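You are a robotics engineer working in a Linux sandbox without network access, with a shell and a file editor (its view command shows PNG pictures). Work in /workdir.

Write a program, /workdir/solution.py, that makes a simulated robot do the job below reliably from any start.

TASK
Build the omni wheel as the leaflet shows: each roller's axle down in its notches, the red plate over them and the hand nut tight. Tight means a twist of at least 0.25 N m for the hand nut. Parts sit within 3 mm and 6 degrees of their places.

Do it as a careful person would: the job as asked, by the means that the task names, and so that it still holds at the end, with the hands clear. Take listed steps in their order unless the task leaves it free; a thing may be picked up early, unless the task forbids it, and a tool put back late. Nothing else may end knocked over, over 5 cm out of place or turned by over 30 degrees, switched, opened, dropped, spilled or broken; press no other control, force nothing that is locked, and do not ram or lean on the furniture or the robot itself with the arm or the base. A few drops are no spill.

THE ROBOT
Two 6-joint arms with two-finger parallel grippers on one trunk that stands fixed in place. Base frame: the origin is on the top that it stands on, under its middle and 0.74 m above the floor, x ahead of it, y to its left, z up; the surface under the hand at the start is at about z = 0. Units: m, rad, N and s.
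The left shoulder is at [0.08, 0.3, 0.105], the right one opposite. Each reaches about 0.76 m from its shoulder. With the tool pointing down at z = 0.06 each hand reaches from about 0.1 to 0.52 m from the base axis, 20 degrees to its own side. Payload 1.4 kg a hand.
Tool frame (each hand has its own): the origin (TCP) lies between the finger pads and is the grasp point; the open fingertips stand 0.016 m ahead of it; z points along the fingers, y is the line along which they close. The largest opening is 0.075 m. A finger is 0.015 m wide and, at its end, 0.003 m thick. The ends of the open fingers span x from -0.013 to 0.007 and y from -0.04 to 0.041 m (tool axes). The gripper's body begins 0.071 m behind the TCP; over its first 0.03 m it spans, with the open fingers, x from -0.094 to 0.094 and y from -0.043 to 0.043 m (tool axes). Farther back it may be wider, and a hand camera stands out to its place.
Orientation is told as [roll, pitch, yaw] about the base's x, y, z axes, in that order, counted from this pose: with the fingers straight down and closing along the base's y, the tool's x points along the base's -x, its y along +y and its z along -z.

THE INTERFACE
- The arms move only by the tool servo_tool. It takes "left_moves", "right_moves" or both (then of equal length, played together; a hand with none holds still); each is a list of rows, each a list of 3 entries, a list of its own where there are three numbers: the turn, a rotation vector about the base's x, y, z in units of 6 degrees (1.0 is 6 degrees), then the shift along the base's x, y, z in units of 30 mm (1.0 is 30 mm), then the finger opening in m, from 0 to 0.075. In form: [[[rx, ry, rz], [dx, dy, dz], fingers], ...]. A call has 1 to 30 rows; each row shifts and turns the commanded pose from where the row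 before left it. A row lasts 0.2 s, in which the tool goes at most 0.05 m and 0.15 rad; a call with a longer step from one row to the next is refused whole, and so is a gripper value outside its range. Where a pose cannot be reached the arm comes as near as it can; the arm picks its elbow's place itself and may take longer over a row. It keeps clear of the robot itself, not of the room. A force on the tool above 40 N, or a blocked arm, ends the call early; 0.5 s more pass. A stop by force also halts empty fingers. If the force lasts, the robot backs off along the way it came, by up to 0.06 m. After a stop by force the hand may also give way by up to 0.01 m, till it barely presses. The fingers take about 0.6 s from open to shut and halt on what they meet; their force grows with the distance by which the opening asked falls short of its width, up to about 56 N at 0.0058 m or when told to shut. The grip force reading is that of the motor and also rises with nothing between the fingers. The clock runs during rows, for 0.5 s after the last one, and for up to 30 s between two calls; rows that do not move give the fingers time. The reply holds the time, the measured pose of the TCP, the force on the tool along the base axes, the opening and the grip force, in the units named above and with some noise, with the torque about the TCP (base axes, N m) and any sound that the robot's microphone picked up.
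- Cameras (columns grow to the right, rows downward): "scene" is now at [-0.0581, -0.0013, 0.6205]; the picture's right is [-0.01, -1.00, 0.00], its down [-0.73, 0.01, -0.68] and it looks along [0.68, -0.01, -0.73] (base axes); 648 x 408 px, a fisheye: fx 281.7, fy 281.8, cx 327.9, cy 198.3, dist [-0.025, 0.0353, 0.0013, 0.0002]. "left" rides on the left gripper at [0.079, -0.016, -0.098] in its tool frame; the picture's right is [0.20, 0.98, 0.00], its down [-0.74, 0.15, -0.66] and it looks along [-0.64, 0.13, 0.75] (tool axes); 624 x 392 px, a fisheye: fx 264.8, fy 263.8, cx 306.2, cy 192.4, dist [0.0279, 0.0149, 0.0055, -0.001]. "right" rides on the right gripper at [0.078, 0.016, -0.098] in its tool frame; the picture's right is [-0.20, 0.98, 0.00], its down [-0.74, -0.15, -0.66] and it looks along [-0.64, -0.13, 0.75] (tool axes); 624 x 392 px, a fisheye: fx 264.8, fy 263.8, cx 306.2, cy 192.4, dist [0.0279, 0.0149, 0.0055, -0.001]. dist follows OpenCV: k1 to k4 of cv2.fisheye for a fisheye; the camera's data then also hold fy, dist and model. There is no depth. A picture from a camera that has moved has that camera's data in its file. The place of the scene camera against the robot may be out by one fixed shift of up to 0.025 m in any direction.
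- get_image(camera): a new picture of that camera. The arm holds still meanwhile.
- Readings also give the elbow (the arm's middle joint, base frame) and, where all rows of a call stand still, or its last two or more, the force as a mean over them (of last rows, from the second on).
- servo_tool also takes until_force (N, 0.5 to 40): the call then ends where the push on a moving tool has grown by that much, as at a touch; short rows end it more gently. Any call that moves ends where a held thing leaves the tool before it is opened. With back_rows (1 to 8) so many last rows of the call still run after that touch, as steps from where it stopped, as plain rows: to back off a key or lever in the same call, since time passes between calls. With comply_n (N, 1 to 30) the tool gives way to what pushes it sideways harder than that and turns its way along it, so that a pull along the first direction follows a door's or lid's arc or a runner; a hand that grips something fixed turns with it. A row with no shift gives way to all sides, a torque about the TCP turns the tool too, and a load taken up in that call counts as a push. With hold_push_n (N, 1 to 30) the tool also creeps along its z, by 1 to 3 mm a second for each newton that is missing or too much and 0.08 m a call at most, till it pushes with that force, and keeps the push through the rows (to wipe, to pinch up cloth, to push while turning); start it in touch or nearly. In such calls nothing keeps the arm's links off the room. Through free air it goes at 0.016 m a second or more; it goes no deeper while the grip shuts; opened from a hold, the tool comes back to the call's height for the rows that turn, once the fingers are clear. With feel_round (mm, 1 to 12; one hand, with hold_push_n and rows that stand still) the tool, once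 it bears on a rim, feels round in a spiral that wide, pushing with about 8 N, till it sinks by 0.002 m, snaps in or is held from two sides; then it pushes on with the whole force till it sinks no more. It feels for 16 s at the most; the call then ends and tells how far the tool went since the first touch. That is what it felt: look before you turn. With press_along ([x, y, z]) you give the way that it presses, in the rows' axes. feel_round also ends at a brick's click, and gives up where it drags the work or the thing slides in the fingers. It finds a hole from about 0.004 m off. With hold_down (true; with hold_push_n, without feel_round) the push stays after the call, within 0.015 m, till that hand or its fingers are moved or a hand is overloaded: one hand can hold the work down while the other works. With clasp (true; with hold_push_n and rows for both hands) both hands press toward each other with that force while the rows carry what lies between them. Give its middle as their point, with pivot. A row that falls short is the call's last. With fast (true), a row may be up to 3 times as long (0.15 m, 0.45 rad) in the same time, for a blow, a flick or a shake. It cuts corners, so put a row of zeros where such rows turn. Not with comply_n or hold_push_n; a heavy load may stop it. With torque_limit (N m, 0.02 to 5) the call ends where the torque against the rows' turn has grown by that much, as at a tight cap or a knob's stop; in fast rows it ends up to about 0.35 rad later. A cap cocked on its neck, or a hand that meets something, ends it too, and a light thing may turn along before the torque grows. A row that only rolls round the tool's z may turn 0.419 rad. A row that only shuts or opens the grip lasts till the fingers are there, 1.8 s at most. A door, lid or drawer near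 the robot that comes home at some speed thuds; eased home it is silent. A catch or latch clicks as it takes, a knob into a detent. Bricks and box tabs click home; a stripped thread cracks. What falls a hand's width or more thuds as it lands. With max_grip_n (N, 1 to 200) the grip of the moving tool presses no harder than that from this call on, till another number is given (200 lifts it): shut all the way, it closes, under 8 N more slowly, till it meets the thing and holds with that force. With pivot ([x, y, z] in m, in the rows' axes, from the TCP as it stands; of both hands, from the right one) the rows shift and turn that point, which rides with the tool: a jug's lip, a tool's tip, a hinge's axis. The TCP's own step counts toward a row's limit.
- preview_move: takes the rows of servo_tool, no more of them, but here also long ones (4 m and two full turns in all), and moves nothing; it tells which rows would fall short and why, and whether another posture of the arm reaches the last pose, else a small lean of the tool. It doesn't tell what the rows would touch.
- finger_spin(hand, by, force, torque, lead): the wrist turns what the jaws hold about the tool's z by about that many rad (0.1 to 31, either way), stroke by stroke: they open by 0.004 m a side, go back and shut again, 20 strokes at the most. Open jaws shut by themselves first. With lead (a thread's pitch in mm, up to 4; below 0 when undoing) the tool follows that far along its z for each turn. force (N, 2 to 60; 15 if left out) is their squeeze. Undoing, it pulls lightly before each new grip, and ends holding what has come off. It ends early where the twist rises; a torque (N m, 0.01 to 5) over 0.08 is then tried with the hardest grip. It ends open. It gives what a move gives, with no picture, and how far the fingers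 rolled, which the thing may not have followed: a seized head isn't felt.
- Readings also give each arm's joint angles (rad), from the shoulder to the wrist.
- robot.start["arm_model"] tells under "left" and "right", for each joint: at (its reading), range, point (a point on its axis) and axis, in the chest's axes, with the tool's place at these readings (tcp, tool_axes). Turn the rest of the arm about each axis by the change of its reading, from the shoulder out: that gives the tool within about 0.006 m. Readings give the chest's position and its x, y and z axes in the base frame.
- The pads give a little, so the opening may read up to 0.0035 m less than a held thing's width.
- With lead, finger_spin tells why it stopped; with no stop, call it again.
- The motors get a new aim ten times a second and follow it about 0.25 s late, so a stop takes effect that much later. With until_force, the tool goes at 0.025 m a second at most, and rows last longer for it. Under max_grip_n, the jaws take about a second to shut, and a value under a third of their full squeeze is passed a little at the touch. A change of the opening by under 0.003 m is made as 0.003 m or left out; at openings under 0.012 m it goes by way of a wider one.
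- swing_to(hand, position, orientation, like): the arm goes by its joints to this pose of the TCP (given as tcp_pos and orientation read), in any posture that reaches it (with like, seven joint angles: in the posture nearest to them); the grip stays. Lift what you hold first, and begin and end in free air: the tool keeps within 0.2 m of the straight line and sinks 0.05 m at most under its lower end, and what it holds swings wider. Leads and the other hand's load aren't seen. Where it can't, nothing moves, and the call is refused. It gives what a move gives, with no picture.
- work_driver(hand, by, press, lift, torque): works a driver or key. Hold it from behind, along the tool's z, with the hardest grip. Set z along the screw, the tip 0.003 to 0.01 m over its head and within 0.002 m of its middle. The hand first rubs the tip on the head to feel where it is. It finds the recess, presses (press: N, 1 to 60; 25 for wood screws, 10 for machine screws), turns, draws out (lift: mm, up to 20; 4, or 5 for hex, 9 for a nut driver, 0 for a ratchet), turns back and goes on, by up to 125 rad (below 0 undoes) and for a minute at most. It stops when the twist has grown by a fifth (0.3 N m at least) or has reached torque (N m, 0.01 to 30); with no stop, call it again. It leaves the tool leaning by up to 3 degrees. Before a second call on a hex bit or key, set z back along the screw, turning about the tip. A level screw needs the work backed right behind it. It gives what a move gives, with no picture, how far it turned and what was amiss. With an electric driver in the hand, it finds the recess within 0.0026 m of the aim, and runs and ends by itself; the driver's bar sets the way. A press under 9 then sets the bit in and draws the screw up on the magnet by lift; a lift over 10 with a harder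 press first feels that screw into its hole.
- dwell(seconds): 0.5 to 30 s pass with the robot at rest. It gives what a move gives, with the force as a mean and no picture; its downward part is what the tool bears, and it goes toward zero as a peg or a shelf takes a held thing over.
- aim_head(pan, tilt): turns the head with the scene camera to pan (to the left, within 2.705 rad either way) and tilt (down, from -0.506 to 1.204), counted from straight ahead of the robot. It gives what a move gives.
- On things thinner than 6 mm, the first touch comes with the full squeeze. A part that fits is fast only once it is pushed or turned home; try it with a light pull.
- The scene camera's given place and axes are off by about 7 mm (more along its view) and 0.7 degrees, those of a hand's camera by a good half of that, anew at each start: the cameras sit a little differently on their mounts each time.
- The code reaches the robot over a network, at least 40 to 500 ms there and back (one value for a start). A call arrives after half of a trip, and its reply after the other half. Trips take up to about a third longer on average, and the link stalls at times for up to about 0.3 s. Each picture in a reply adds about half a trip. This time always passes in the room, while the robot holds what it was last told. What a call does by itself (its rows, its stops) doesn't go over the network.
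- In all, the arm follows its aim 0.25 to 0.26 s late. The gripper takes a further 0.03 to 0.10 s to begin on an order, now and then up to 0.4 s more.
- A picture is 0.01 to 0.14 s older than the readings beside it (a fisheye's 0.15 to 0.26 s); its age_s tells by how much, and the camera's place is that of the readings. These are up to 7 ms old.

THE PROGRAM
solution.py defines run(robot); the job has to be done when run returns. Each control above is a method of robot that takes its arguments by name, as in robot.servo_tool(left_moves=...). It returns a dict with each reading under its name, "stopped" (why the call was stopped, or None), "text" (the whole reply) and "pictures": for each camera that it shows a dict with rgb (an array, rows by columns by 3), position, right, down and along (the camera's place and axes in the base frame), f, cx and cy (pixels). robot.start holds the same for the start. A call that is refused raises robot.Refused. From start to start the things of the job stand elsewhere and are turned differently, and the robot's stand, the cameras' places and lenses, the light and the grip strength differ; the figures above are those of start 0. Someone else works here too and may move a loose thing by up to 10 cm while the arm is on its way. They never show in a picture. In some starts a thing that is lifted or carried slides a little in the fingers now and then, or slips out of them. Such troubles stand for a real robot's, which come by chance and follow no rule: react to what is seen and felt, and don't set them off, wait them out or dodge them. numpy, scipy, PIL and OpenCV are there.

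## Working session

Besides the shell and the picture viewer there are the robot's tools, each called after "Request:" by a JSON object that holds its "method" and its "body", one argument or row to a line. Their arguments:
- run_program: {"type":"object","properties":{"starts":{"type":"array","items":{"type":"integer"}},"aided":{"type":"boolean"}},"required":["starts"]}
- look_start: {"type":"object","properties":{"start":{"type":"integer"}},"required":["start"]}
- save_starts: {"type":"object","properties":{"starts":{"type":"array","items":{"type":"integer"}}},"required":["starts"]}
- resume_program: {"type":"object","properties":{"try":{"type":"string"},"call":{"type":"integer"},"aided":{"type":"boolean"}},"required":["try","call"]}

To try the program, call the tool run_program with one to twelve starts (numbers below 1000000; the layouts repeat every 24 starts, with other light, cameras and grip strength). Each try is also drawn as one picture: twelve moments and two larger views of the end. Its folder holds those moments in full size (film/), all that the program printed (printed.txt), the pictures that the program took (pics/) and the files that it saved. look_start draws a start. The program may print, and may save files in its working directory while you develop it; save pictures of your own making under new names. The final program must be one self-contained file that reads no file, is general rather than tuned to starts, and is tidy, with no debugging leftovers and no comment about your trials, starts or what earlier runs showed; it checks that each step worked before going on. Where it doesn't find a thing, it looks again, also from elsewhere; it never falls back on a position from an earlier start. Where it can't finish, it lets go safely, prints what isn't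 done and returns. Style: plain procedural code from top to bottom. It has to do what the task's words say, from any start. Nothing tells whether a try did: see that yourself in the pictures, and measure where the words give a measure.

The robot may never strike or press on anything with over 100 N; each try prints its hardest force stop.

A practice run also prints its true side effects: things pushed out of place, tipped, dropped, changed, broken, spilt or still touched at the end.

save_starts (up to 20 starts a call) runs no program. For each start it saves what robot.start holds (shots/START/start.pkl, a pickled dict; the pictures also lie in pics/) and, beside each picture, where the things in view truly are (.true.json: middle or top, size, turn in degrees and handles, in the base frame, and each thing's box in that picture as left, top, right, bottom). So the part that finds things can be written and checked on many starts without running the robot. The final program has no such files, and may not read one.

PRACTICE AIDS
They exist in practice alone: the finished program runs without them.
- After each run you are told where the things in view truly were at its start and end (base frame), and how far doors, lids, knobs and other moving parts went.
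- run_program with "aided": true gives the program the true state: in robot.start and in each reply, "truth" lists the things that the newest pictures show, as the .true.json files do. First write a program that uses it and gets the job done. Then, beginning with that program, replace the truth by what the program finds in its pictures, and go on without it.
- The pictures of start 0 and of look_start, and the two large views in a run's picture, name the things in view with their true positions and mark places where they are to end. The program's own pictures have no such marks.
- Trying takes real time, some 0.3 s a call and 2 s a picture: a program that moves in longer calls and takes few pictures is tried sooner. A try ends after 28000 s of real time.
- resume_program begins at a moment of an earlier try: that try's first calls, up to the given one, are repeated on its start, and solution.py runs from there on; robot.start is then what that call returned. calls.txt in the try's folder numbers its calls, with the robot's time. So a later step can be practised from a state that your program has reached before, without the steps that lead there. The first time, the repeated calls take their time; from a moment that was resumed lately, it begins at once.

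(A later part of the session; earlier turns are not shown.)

View /workdir/dev/lay.png

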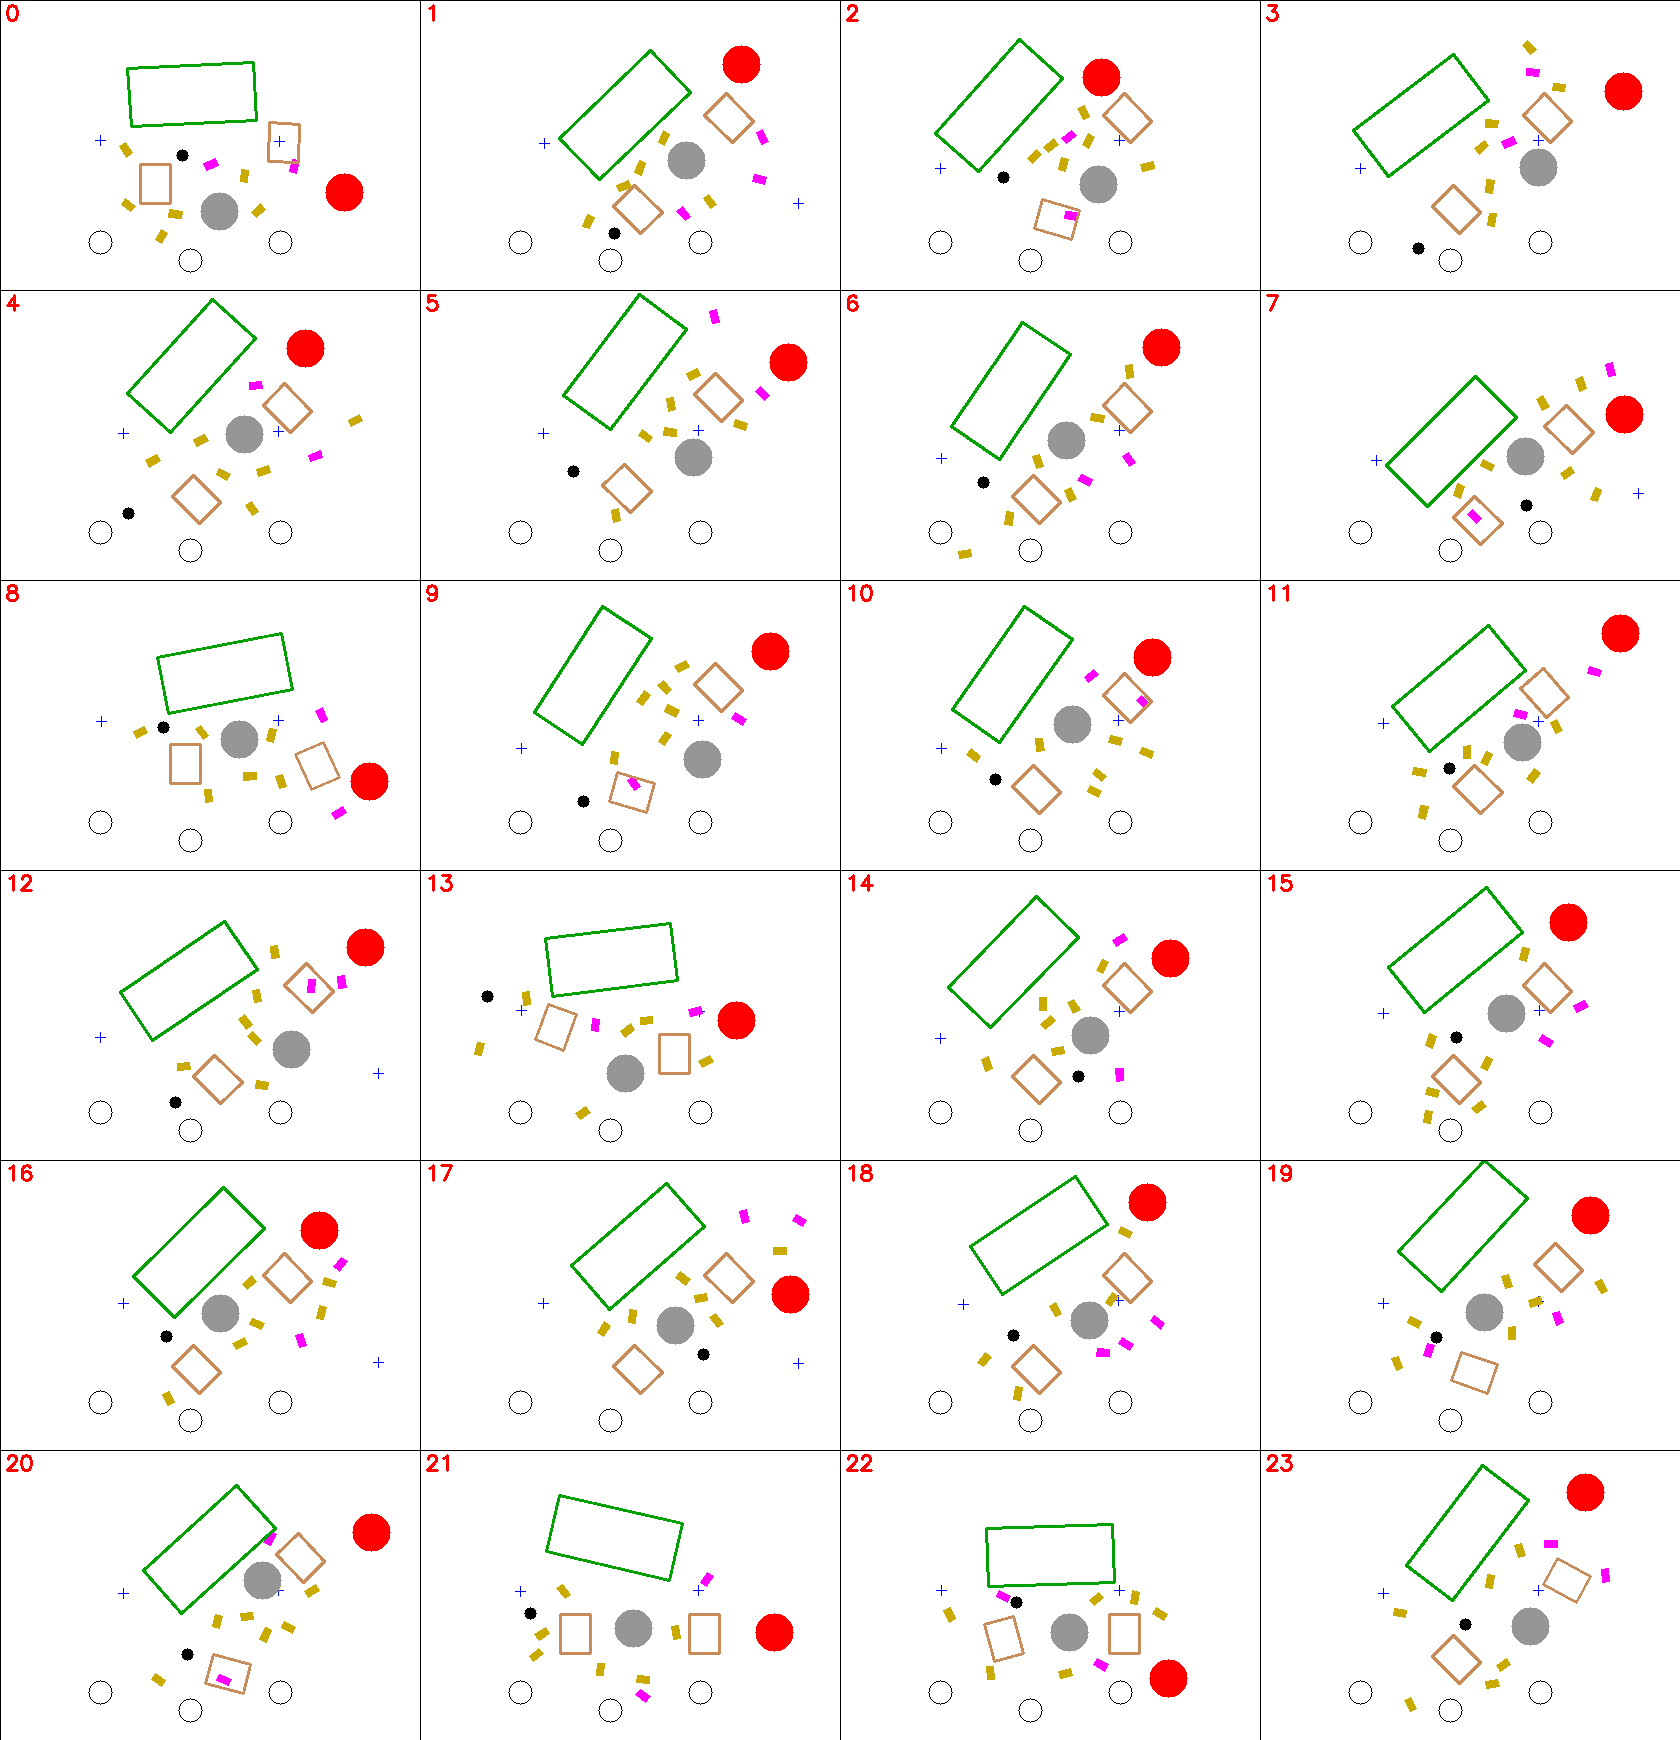

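```bash
cd /workdir; cat > solution.py <<'E'
import numpy as np, pickle, time, os
from scipy.spatial.transform import Rotation as Rot
R0=np.diag([-1.,1,-1])
LOG=[]
def rot(o): return Rot.from_euler('xyz',o).as_matrix()@R0
def run(robot):
    st={'r':robot.start}
    print(os.getcwd()); print(robot.start.get('truth'))
    def call(n,**k):
        t=time.time()
        r=getattr(robot,n)(**k); LOG.append((n,k,r))
        if 'right_tcp_pos' in r: st['r']=r
        print('##',n,round(time.time()-t,2),list(r.get('pictures',{})),r.get('time'),r.get('right_tcp_pos'),r.get('right_orientation'),r.get('right_ft_force'),r['stopped'])
        return r
    def go(p,o,g=0.075):
        r=st['r'];d=np.array(p)-r['right_tcp_pos'];w=Rot.from_matrix(rot(o)@rot(r['right_orientation']).T).as_rotvec()
        n=int(max(1,np.ceil(np.linalg.norm(d)/0.03),np.ceil(np.linalg.norm(w)/0.12)))
        print('go',p,o)
        return call('servo_tool',right_moves=[[list(w/n/np.radians(6)),list(d/n/0.03),g]]*n)
    r=call('aim_head',pan=0.0,tilt=0.7); print(r['text'])
    r=go([0.33,-0.3,0.14],[0,0,0]); print(r['text']); print(r.keys())
    r=call('get_image',camera='right'); print(r['text']); print(r.keys())
    r=call('preview_move',right_moves=[[[0,0,0],[10,0,0],0.075]]); print(r['text']); print(r.keys())
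    r=go([0.33,-0.1,0.14],[0,-0.6,0]); call('get_image',camera='right')
    r=go([0.35,0.05,0.2],[0,-0.9,0]); call('get_image',camera='right')
    r=go([0.35,-0.1,0.2],[0,-0.9,0]); call('get_image',camera='right')
    r=go([0.18,-0.06,0.1],[0,0,1.1]); call('get_image',camera='right')
    for i in range(3): call('servo_tool',right_moves=[[[0,0,0],[0,0,0],0.075]])
    r=go([0.17,-0.08,0.08],[0,0,1.1]); call('get_image',camera='right')
    r=go([0.19,-0.098,0.08],[0,0,0]); call('get_image',camera='right')
    r=go([0.3,-0.3,0.12],[0,0,0])
    r=go([0.24,-0.53,0.06],[0,0,-0.8]); call('get_image',camera='right')
    r=go([0.3,-0.3,0.12],[0,0,0])
    r=go([0.349,0.035,0.06],[0,0,1.57]); call('get_image',camera='right')
    print(r.get('truth'))
    pickle.dump(LOG,open('log.pkl','wb'))
E
```

```text
(no output)
```

Request:
{"method": "run_program", "body": {
  "starts": [0],
  "aided": true
}}

```text
start 0: the program ran to its end; ended at 28 s after 25 calls; force stops 0; side effects: none; picture: runs/004_start0/film.png
truly, at the start (base frame, m): omni wheel hub middle [0.162, -0.098, 0.026], turned 165.0 degrees; rubber roller middle [0.183, 0.206, 0.012], turned -128.0 degrees; rubber roller middle [0.078, 0.095, 0.012], turned -33.0 degrees; rubber roller middle [0.367, 0.214, 0.012], turned -145.0 degrees; rubber roller middle [0.152, 0.048, 0.012], turned 82.0 degrees; rubber roller middle [0.164, -0.229, 0.012], turned 134.0 degrees; rubber roller middle [0.28, -0.181, 0.012], turned 175.0 degrees; rubber roller middle [0.313, -0.348, 0.014], turned 168.0 degrees; rubber roller middle [0.318, -0.07, 0.012], turned 114.0 degrees; clamp plate middle [0.224, -0.514, 0.009], turned -101.0 degrees; hand nut middle [0.349, 0.025, 0.009], turned -76.0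 degrees; roller rack middle [0.391, -0.314, 0.004], turned -92.0 degrees; roller rack middle [0.254, 0.115, 0.004], turned -90.0 degrees; leaflet middle [0.552, -0.008, 0.133], turned -87.0 degrees
truly, at the end (base frame, m): omni wheel hub middle [0.162, -0.098, 0.026], turned 165.0 degrees; rubber roller middle [0.183, 0.206, 0.012], turned -128.0 degrees; rubber roller middle [0.078, 0.095, 0.012], turned -33.0 degrees; rubber roller middle [0.367, 0.214, 0.012], turned -145.0 degrees; rubber roller middle [0.152, 0.048, 0.012], turned 82.0 degrees; rubber roller middle [0.164, -0.229, 0.012], turned 134.0 degrees; rubber roller middle [0.313, -0.348, 0.014], turned 168.0 degrees; rubber roller middle [0.318, -0.07, 0.012], turned 114.0 degrees; clamp plate middle [0.224, -0.514, 0.009], turned -101.0 degrees; hand nut middle [0.349, 0.025, 0.009], turned -76.0 degrees; roller rack middle [0.254, 0.115, 0.004], turned -90.0 degrees; leaflet middle [0.552, -0.008, 0.133], turned -87.0 degrees; roller rack middle [0.391, -0.314, 0.004], turned -92.0 degrees
53, 0.06] [0, 0, -0.8]
## servo_tool 1.52 [] 21.6 [0.2404, -0.5269, 0.06] [0.009, 0.003, -0.796] [3.2, -2.6, 0.4] None
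## get_image 1.04 ['right'] None None None None None
go [0.3, -0.3, 0.12] [0, 0, 0]
## servo_tool 1.34 [] 24.1 [0.2997, -0.3031, 0.1205] [0.006, -0.007, -0.005] [-2.8, -1.4, -1.5] None
go [0.349, 0.035, 0.06] [0, 0, 1.57]
## servo_tool 2.53 [] 27.5 [0.3497, 0.0325, 0.0611] [-0.005, 0.0, 1.562] [-7.0, -7.8, -2.4] None
## get_image 1.26 ['right'] None None None None None
[{'name': 'omni wheel hub', 'centre': [0.162, -0.098, 0.026], 'size': [0.128, 0.128, 0.052], 'yaw': 165.0, 'tilt': 0, 'foot_top_z': [0.0, 0.052]}, {'name': 'rubber roller', 'centre': [0.183, 0.206, 0.012], 'size': [0.042, 0.024, 0.024], 'yaw': -128.0, 'tilt': 0, 'foot_top_z': [0.0, 0.024]}, {'name': 'rubber roller', 'centre': [0.078, 0.095, 0.012], 'size': [0.042, 0.024, 0.024], 'yaw': -33.0, 'tilt': 0, 'foot_top_z': [0.0, 0.024]}, {'name': 'rubber roller', 'centre': [0.367, 0.214, 0.012], 'size': [0.042, 0.024, 0.024], 'yaw': -145.0, 'tilt': 0, 'foot_top_z': [0.0, 0.024]}, {'name': 'rubber roller', 'centre': [0.152, 0.048, 0.012], 'size': [0.042, 0.024, 0.024], 'yaw': 82.0, 'tilt': 0, 'foot_top_z': [0.0, 0.024]}, {'name': 'rubber roller', 'centre': [0.164, -0.229, 0.012], 'size': [0.042, 0.024, 0.024], 'yaw': 134.0, 'tilt': 0, 'foot_top_z': [0.0, 0.024]}, {'name': 'rubber roller', 'centre': [0.28, -0.181, 0.012], 'size': [0.042, 0.024, 0.024], 'yaw': 175.0, 'tilt': 0, 'foot_top_z': [0.0, 0.024]}, {'name': 'rubber roller', 'centre': [0.313, -0.348, 0.014], 'size': [0.042, 0.024, 0.024], 'yaw': 168.0, 'tilt': 13, 'foot_top_z': [-0.003, 0.03]}, {'name': 'rubber roller', 'centre': [0.318, -0.07, 0.012], 'size': [0.042, 0.024, 0.024], 'yaw': 114.0, 'tilt': 3, 'foot_top_z': [-0.001, 0.025]}, {'name': 'clamp plate', 'centre': [0.224, -0.514, 0.009], 'size': [0.128, 0.128, 0.018], 'yaw': -101.0, 'tilt': 0, 'foot_top_z':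 [0.0, 0.018]}, {'name': 'hand nut', 'centre': [0.349, 0.025, 0.009], 'size': [0.04, 0.036, 0.018], 'yaw': -76.0, 'tilt': 0, 'foot_top_z': [0.0, 0.018]}, {'name': 'roller rack', 'centre': [0.254, 0.115, 0.004], 'size': [0.1, 0.128, 0.008], 'yaw': -90.0, 'tilt': 0, 'foot_top_z': [0.0, 0.008]}, {'name': 'leaflet', 'centre': [0.552, -0.008, 0.133], 'size': [0.42, 0.193, 0.265], 'yaw': -87.0, 'tilt': 0, 'foot_top_z': [0.0, 0.265]}, {'name': 'roller rack', 'centre': [0.391, -0.314, 0.004], 'size': [0.1, 0.128, 0.008], 'yaw': -92.0, 'tilt': 0, 'foot_top_z': [0.0, 0.008]}]
```

```bash
cd /workdir; ls -R runs/004_start0 | head -70; cut -c1-400 runs/004_start0/printed.txt; cat runs/004_start0/calls.txt | cut -c1-150 | head -5
```

```text
runs/004_start0:
calls.txt
film
film.png
log.pkl
pics
printed.txt
solution.py

runs/004_start0/film:
00_0s.png
01_0s.png
02_6s.png
03_6s.png
04_12s.png
05_12s.png
06_17s.png
07_17s.png
08_24s.png
09_24s.png
10_28s.png
11_28s.png

runs/004_start0/pics:
000_left.json
000_left.png
000_right.json
000_right.png
000_scene.json
000_scene.png
003_right.json
003_right.png
006_right.json
006_right.png
009_right.json
009_right.png
011_right.json
011_right.png
013_right.json
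013_right.png
019_right.json
019_right.png
021_right.json
021_right.png
025_right.json
025_right.png
029_right.json
029_right.png
/workdir/runs/004_start0
[{'name': 'omni wheel hub', 'centre': [0.162, -0.098, 0.026], 'size': [0.128, 0.128, 0.052], 'yaw': 165.0, 'tilt': 0, 'foot_top_z': [0.0, 0.052]}, {'name': 'rubber roller', 'centre': [0.183, 0.206, 0.012], 'size': [0.042, 0.024, 0.024], 'yaw': -128.0, 'tilt': 0, 'foot_top_z': [0.0, 0.024]}, {'name': 'rubber roller', 'centre': [0.078, 0.095, 0.012], 'size': [0.042, 0.024, 0.024], 'yaw': -33.0, 'til
## aim_head 0.55 [] 1.1 [0.3966, -0.2966, 0.1218] [0.004, 0.027, 0.0] [0.5, -0.7, 0.0] None
time: 1.1
left_tcp_pos: [0.3972, 0.2969, 0.1166]
left_orientation: [-0.003, 0.012, 0.0]
left_ft_force: [0.8, -0.2, 0.5]
left_torque: [0.01, -0.02, 0.02]
left_grip_width: 0.075
left_grip_force: 0.1
left_joint angles: [0.007, 0.44, 0.0, 1.323, 1.391, 1.567, 0.007]
left_elbow: [0.192, 0.2989, 0.344]
right_tcp_pos: [0.3966, -0.2966, 0.1218]
right_orientation: [0.004, 0.027, 0.0]
right_ft_force: [0.5, -0.7, 0.0]
right_torque: [-0.01, -0.02, 0.02]
right_grip_width: 0.075
right_grip_force: 0.0
right_joint angles: [0.007, 0.452, 0.0, 1.286, 1.431, 1.567, 0.007]
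right_elbow: [0.1951, -0.2989, 0.3429]
chest position: [0.0001, 0.0001, 0.105]
chest axes: [[1.0, 0.0, 0.0], [0.0, 1.0, 0.0], [0.0, 0.0, 1.0]]
head pan, tilt: [0.002, 0.7]
go [0.33, -0.3, 0.14] [0, 0, 0]
## servo_tool 0.54 [] 2.3 [0.3297, -0.2983, 0.1388] [0.004, 0.004, 0.0] [5.9, -0.3, 2.3] None
time: 2.3
left_tcp_pos: [0.3972, 0.2969, 0.1166]
left_orientation: [-0.003, 0.012, 0.002]
left_ft_force: [-0.6, -0.3, -0.3]
left_torque: [0.0, 0.0, -0.01]
left_grip_width: 0.075
left_grip_force: 0.1
left_joint angles: [0.007, 0.44, 0.0, 1.323, 1.391, 1.567, 0.007]
left_elbow: [0.192, 0.2989, 0.344]
right_tcp_pos: [0.3297, -0.2983, 0.1388]
right_orientation: [0.004, 0.004, 0.0]
right_ft_force: [5.9, -0.3, 2.3]
right_torque: [0.02, 0.0, 0.03]
right_grip_width: 0.075
right_grip_force: 0.0
right_joint angles: [0.003, 0.162, 0.0, 1.597, 1.388, 1.567, 0.003]
right_elbow: [0.123, -0.2999, 0.3661]
right joints allow a turn about the tool's z of: [2.094, -2.094]
chest position: [0.0001, 0.0001, 0.105]
chest axes: [[1.0, 0.0, 0.0], [0.0, 1.0, 0.0], [0.0, 0.0, 1.0]]
head pan, tilt: [0.002, 0.698]
dict_keys(['stopped', 'text', 'time', 'left_tcp_pos', 'left_orientation', 'left_ft_force', 'left_torque', 'left_grip_width', 'left_grip_force', 'left_joint angles', 'left_elbow', 'right_tcp_pos', 'right_orientation', 'right_ft_force', 'right_torque', 'right_grip_width', 'right_grip_force', 'right_joint angles', 'right_elbow', "right joints allow a turn about the tool's z of", 'chest position', 'ch
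## get_image 0.93 ['right'] None None None None None
taken
dict_keys(['stopped', 'text', 'taken', 'truth', 'pictures'])
## preview_move 0.18 [] None None None None None
right hand would fall short: row 1 (row 1: joint 4 at its end (1 is at the shoulder); short by 0.205 m and 0.0 rad; no clear posture reaches the last pose from here)
dict_keys(['stopped', 'text', 'right hand would fall short', 'truth', 'pictures'])
go [0.33, -0.1, 0.14] [0, -0.6, 0]
## servo_tool 1.21 [] 4.4 [0.329, -0.1022, 0.1438] [0.003, -0.606, 0.0] [1.2, 0.0, 1.9] None
## get_image 0.93 ['right'] None None None None None
go [0.35, 0.05, 0.2] [0, -0.9, 0]
## servo_tool 0.85 [] 6.3 [0.3505, 0.0485, 0.1987] [0.002, -0.897, -0.003] [1.3, 1.8, 1.8] None
## get_image 1.19 ['right'] None None None None None
go [0.35, -0.1, 0.2] [0, -0.9, 0]
## servo_tool 0.77 [] 8.0 [0.3505, -0.0957, 0.2009] [-0.005, -0.899, 0.0] [1.8, 4.6, 3.2] None
## get_image 0.88 ['right'] None None None None None
go [0.18, -0.06, 0.1] [0, 0, 1.1]
## servo_tool 1.76 [] 11.0 [0.1801, -0.0631, 0.1004] [-0.005, -0.01, 1.091] [2.6, 3.0, 1.6] None
## get_image 1.28 ['right'] None None None None None
## servo_tool 0.47 [] 11.9 [0.1797, -0.0629, 0.1003] [-0.003, -0.01, 1.093] [-0.7, -1.0, -1.1] None
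## servo_tool 0.84 [] 12.7 [0.1797, -0.0629, 0.1003] [-0.003, -0.01, 1.093] [-0.4, -1.6, -0.3] None
## servo_tool 0.48 [] 13.4 [0.1797, -0.0628, 0.1003] [-0.003, -0.01, 1.093] [-0.3, -2.2, 0.1] None
go [0.17, -0.08, 0.08] [0, 0, 1.1]
## servo_tool 0.48 [] 14.2 [0.1697, -0.0785, 0.0789] [-0.004, 0.005, 1.1] [3.1, 5.5, 1.2] None
## get_image 0.94 ['right'] None None None None None
go [0.19, -0.098, 0.08] [0, 0, 0]
## servo_tool 1.66 [] 16.9 [0.1897, -0.0986, 0.0788] [0.002, 0.007, 0.019] [2.0, 1.7, 1.8] None
## get_image 0.98 ['right'] None None None None None
go [0.3, -0.3, 0.12] [0, 0, 0]
## servo_tool 1.84 [] 19.2 [0.2994, -0.3016, 0.1201] [-0.005, -0.005, -0.012] [-5.1, -0.1, -4.0] None
go [0.24, -0.53, 0.06] [0, 0, -0.8]
## servo_tool 1.52 [] 21.6 [0.2404, -0.5269, 0.06] [0.009, 0.003, -0.796] [3.2, -2.6, 0.4] None
## get_image 1.04 ['right'] None None None None None
go [0.3, -0.3, 0.12] [0, 0, 0]
## servo_tool 1.34 [] 24.1 [0.2997, -0.3031, 0.1205] [0.006, -0.007, -0.005] [-2.8, -1.4, -1.5] None
go [0.349, 0.035, 0.06] [0, 0, 1.57]
## servo_tool 2.53 [] 27.5 [0.3497, 0.0325, 0.0611] [-0.005, 0.0, 1.562] [-7.0, -7.8, -2.4] None
## get_image 1.26 ['right'] None None None None None
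[{'name': 'omni wheel hub', 'centre': [0.162, -0.098, 0.026], 'size': [0.128, 0.128, 0.052], 'yaw': 165.0, 'tilt': 0, 'foot_top_z': [0.0, 0.052]}, {'name': 'rubber roller', 'centre': [0.183, 0.206, 0.012], 'size': [0.042, 0.024, 0.024], 'yaw': -128.0, 'tilt': 0, 'foot_top_z': [0.0, 0.024]}, {'name': 'rubber roller', 'centre': [0.078, 0.095, 0.012], 'size': [0.042, 0.024, 0.024], 'yaw': -33.0, 'til
1 1.1 s aim_head
2 2.3 s servo_tool
3 2.4 s get_image
4 2.5 s preview_move
5 4.4 s servo_tool
```

```bash
cd /workdir; cat > dev/mont.py <<'E'
import sys, cv2, numpy as np
# usage: mont.py out cols scale [crop x0,y0,x1,y1 or -] files...
out,cols,sc,crop=sys.argv[1],int(sys.argv[2]),float(sys.argv[3]),sys.argv[4]
ims=[]
for f in sys.argv[5:]:
    im=cv2.imread(f)
    if crop!='-':
        x0,y0,x1,y1=map(int,crop.split(','));im=im[y0:y1,x0:x1]
    im=cv2.resize(im,None,fx=sc,fy=sc,interpolation=cv2.INTER_CUBIC if sc>=1 else cv2.INTER_AREA)
    if ims: im=cv2.resize(im,ims[0].shape[1::-1])
    cv2.putText(im,f.split('/')[-1][:-4],(3,14),0,.5,(0,255,0),1)
    ims.append(im)
while len(ims)%cols: ims.append(ims[0]*0)
cv2.imwrite(out,np.vstack([np.hstack(ims[i:i+cols]) for i in range(0,len(ims),cols)]))
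E
p=runs/004_start0/pics; python3 dev/mont.py dev/m.png 2 1.3 - $p/009_right.png $p/011_right.png $p/019_right.png $p/021_right.png $p/025_right.png $p/029_right.png
```

```text
(no output)
```

View /workdir/dev/m.png

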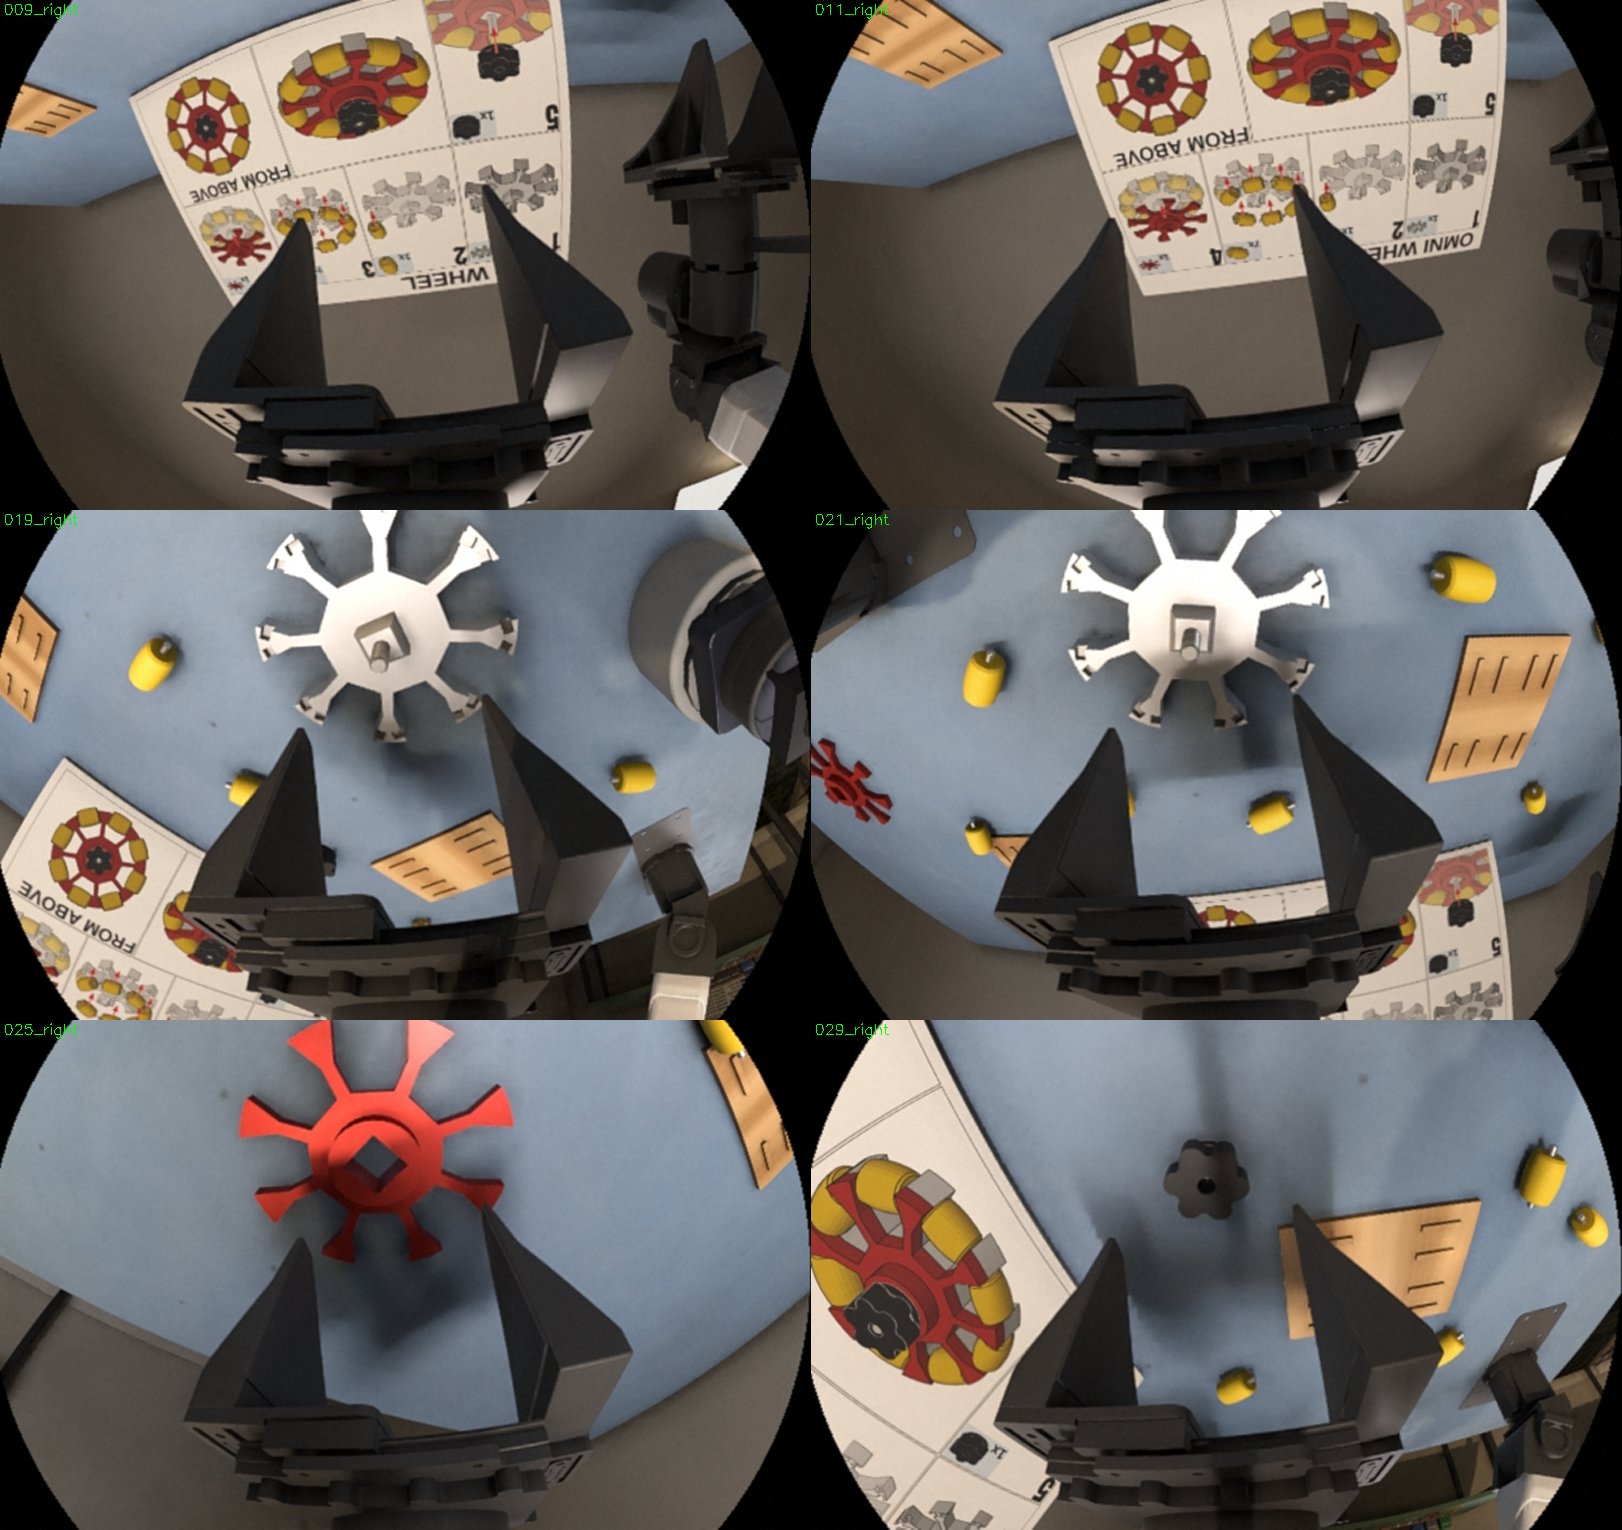

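View /workdir/runs/004_start0/film.png

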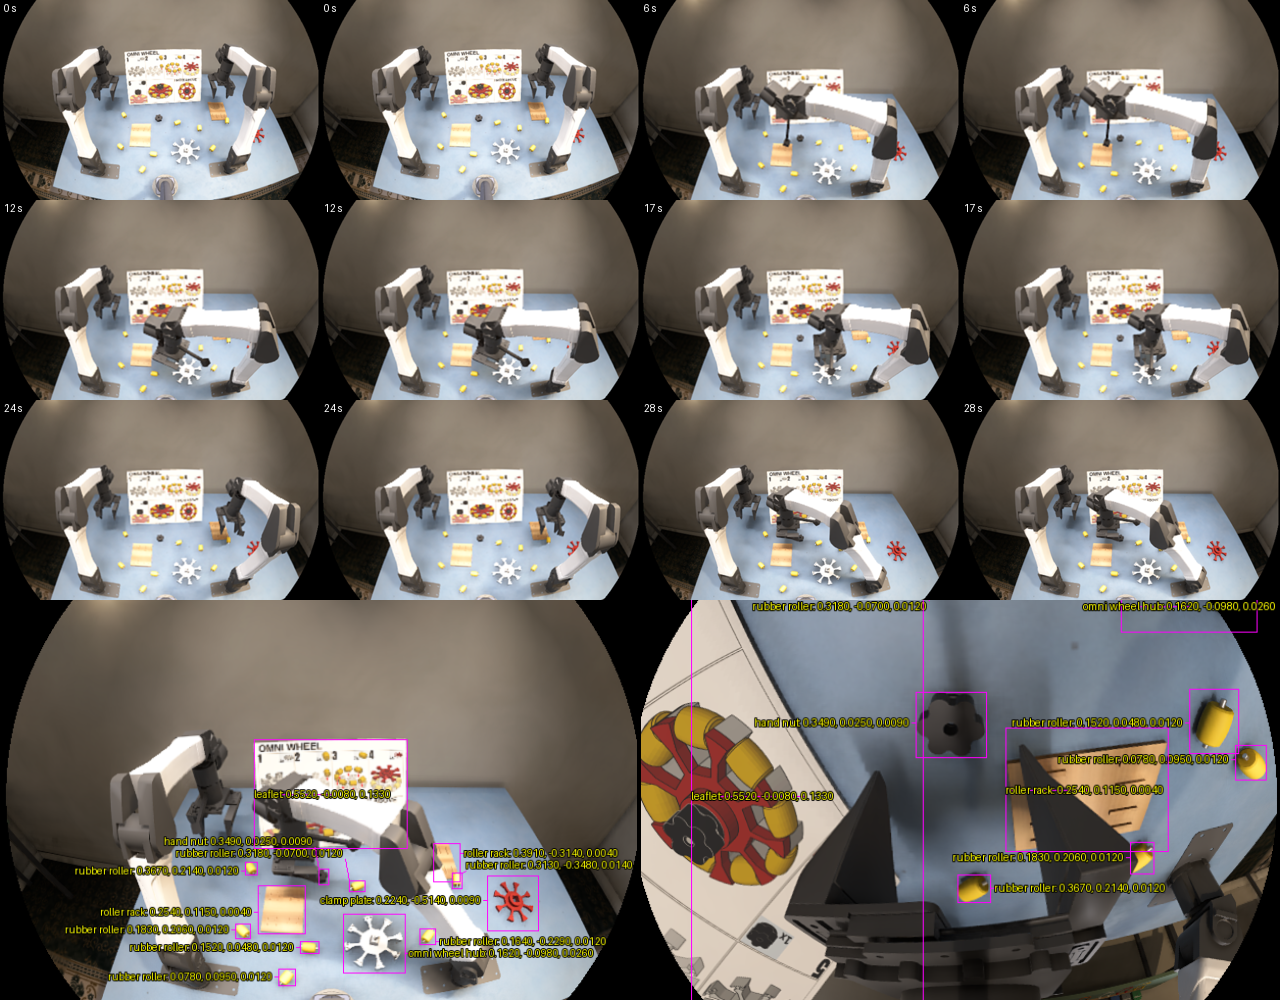

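```bash
cd /workdir; p=runs/004_start0/pics; python3 dev/mont.py dev/m.png 2 3.5 180,0,410,190 $p/019_right.png $p/021_right.png $p/025_right.png $p/029_right.png;  python3 dev/mont.py dev/m2.png 2 2 150,100,550,380 runs/004_start0/film/02_6s.png runs/004_start0/film/04_12s.png
```

```text
(no output)
```

View /workdir/dev/m.png

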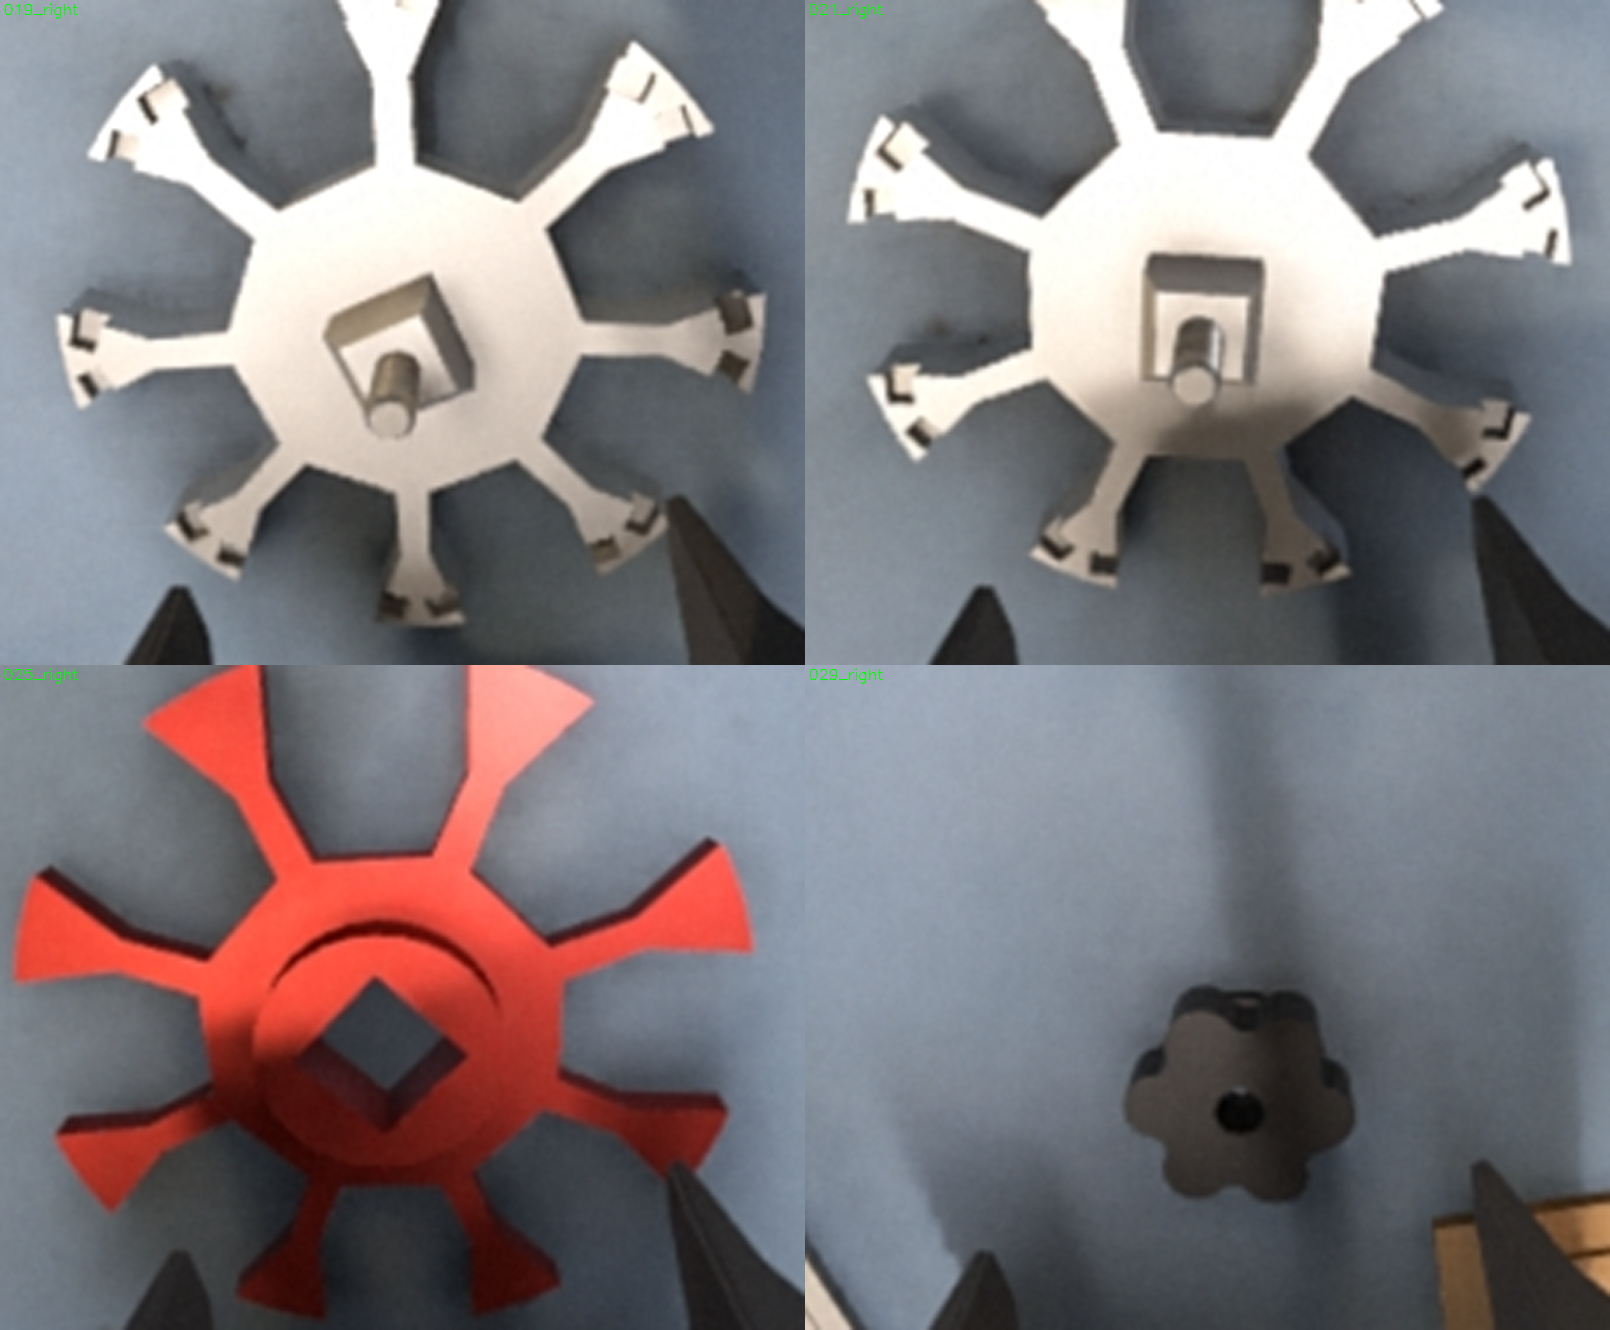

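View /workdir/dev/m2.png

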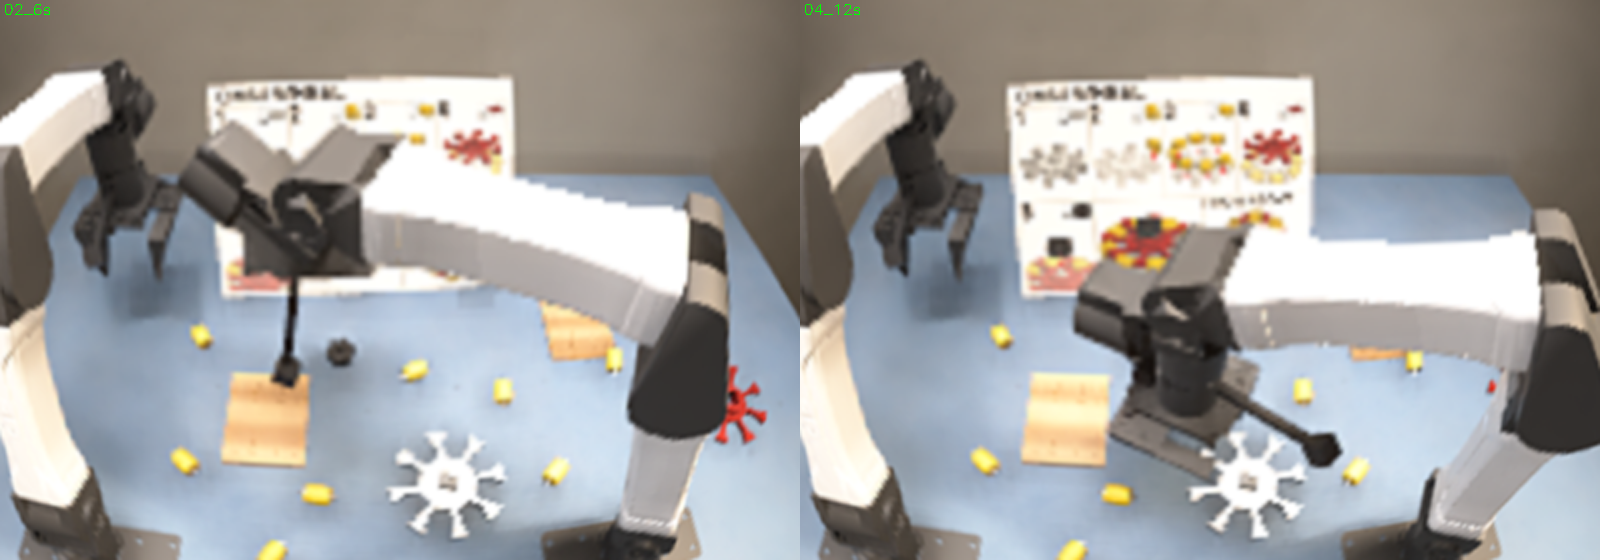

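```bash
cd /workdir; cat > dev/kin0.py <<'E'
import pickle, numpy as np
from scipy.spatial.transform import Rotation as Rot
np.set_printoptions(precision=5,suppress=True,linewidth=200)
R0=np.diag([-1.,1,-1])
for h in ['left','right']:
  A=[];C=[]
  for s in range(26):
    d=pickle.load(open(f'shots/{s}/start.pkl','rb'));m=d['arm_model'][h]
    q=np.array([0,0,0,np.pi/2,np.pi/2,np.pi/2,0])
    R=np.eye(3);t=np.zeros(3);P=[];X=[]
    for i in range(7):
        a=np.array(m['axis'][i]);p=np.array(m['point'][i])
        P.append(R@p+t);X.append(R@a)
        r=Rot.from_rotvec(a*(q[i]-m['at'][i])).as_matrix()
        t=t+R@(p-r@p);R=R@r
    A.append(np.vstack(P+[R@m['tcp']+t]+X+[(R@np.array(m['tool_axes']).T).T]+[d['chest position']]))
    c=d['pictures'][h];T=np.array(m['tool_axes']).T
    C.append(np.r_[T.T@(c['position']-np.array(m['tcp'])-[0,0,.105]),T.T@c['right'],T.T@c['down'],T.T@c['along'],c['cx'],c['cy'],c['fy'],c['dist']])
  print(h);print(np.c_[np.mean(A,0),np.std(A,0)]);print(np.mean(C,0));print(np.std(C,0))
import cv2
ims=[pickle.load(open(f'shots/{s}/start.pkl','rb'))['pictures']['right']['rgb'][:,:,::-1] for s in range(1,25)]
g=np.vstack([np.hstack(ims[i:i+4]) for i in range(0,24,4)]);cv2.imwrite('dev/m.png',cv2.resize(g,None,fx=.65,fy=.65,interpolation=cv2.INTER_AREA))
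E
python3 dev/kin0.py
```

```text
left
[[ 0.06     0.3     -0.0409   0.       0.       0.     ]
 [ 0.08001  0.29997  0.       0.00002  0.00003  0.     ]
 [ 0.08001  0.29997  0.       0.00002  0.00003  0.     ]
 [ 0.07998  0.29998  0.26403  0.00003  0.00003  0.00003]
 [ 0.32498  0.29998  0.32403  0.00004  0.00003  0.00003]
 [ 0.36449  0.30001  0.25004  0.00003  0.00003  0.00004]
 [ 0.32498  0.30001  0.21473  0.00004  0.00004  0.00004]
 [ 0.28099  0.30001  0.08373  0.00003  0.00003  0.00003]
 [ 0.       0.      -1.       0.       0.       0.     ]
 [-0.00003  1.00001  0.       0.00006  0.00003  0.     ]
 [ 0.       0.       0.       0.       0.       0.     ]
 [-0.00003  1.00001 -0.       0.00006  0.00003  0.     ]
 [-0.00003  1.00001 -0.       0.00006  0.00003  0.     ]
 [ 1.00001  0.00003  0.00003  0.00003  0.00006  0.00008]
 [-0.00002 -0.00001  1.       0.00008  0.00007  0.00002]
 [-0.99999 -0.00003 -0.00002  0.00002  0.00007  0.00008]
 [-0.00003  1.00001  0.       0.00007  0.00001  0.00006]
 [ 0.00002  0.00001 -1.       0.00008  0.00007  0.00002]
 [-0.      -0.       0.10499  0.00009  0.00009  0.0001 ]]
[  0.07861  -0.016    -0.09793   0.20283   0.97922   0.00027  -0.7384    0.15313  -0.65674  -0.64315   0.13302   0.75411 306.2     192.4     263.8       0.0279    0.0149    0.0055   -0.001  ]
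[0.00077 0.00088 0.0002  0.00076 0.00016 0.0008  0.00059 0.00078 0.00056 0.00058 0.00074 0.0005  0.      0.      0.      0.      0.      0.      0.     ]
right
[[ 0.06    -0.3     -0.0409   0.       0.       0.     ]
 [ 0.07999 -0.29994  0.       0.00002  0.00001  0.     ]
 [ 0.07999 -0.29994  0.       0.00002  0.00001  0.     ]
 [ 0.07998 -0.29998  0.26403  0.00004  0.00003  0.00003]
 [ 0.32498 -0.29998  0.32403  0.00003  0.00003  0.00004]
 [ 0.36449 -0.3      0.25003  0.00003  0.00003  0.00003]
 [ 0.32499 -0.29999  0.21474  0.00003  0.00002  0.00003]
 [ 0.28098 -0.3      0.08375  0.00004  0.00003  0.00003]
 [ 0.       0.       1.       0.       0.       0.     ]
 [-0.       1.00002  0.       0.00006  0.00001  0.     ]
 [ 0.       0.       0.       0.       0.       0.     ]
 [-0.       1.00002  0.       0.00006  0.00001  0.     ]
 [-0.       1.00002 -0.       0.00006  0.00001  0.     ]
 [-1.00001 -0.      -0.00002  0.00003  0.00005  0.00011]
 [-0.      -0.00002 -1.       0.00011  0.00005  0.00003]
 [-1.00001 -0.00002  0.       0.00003  0.00009  0.00011]
 [-0.00001  1.00001 -0.00001  0.00008  0.00002  0.00006]
 [-0.      -0.00002 -1.       0.00011  0.00005  0.00003]
 [-0.      -0.       0.10499  0.00009  0.00009  0.0001 ]]
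[  0.07861   0.01628  -0.09747  -0.20303   0.9792    0.0001   -0.7384   -0.15302  -0.6568   -0.6431   -0.13341   0.75406 306.2     192.4     263.8       0.0279    0.0149    0.0055   -0.001  ]
[0.00074 0.00044 0.00058 0.00083 0.00018 0.00063 0.00051 0.00084 0.00065 0.00065 0.00067 0.00056 0.      0.      0.      0.      0.      0.      0.     ]
```

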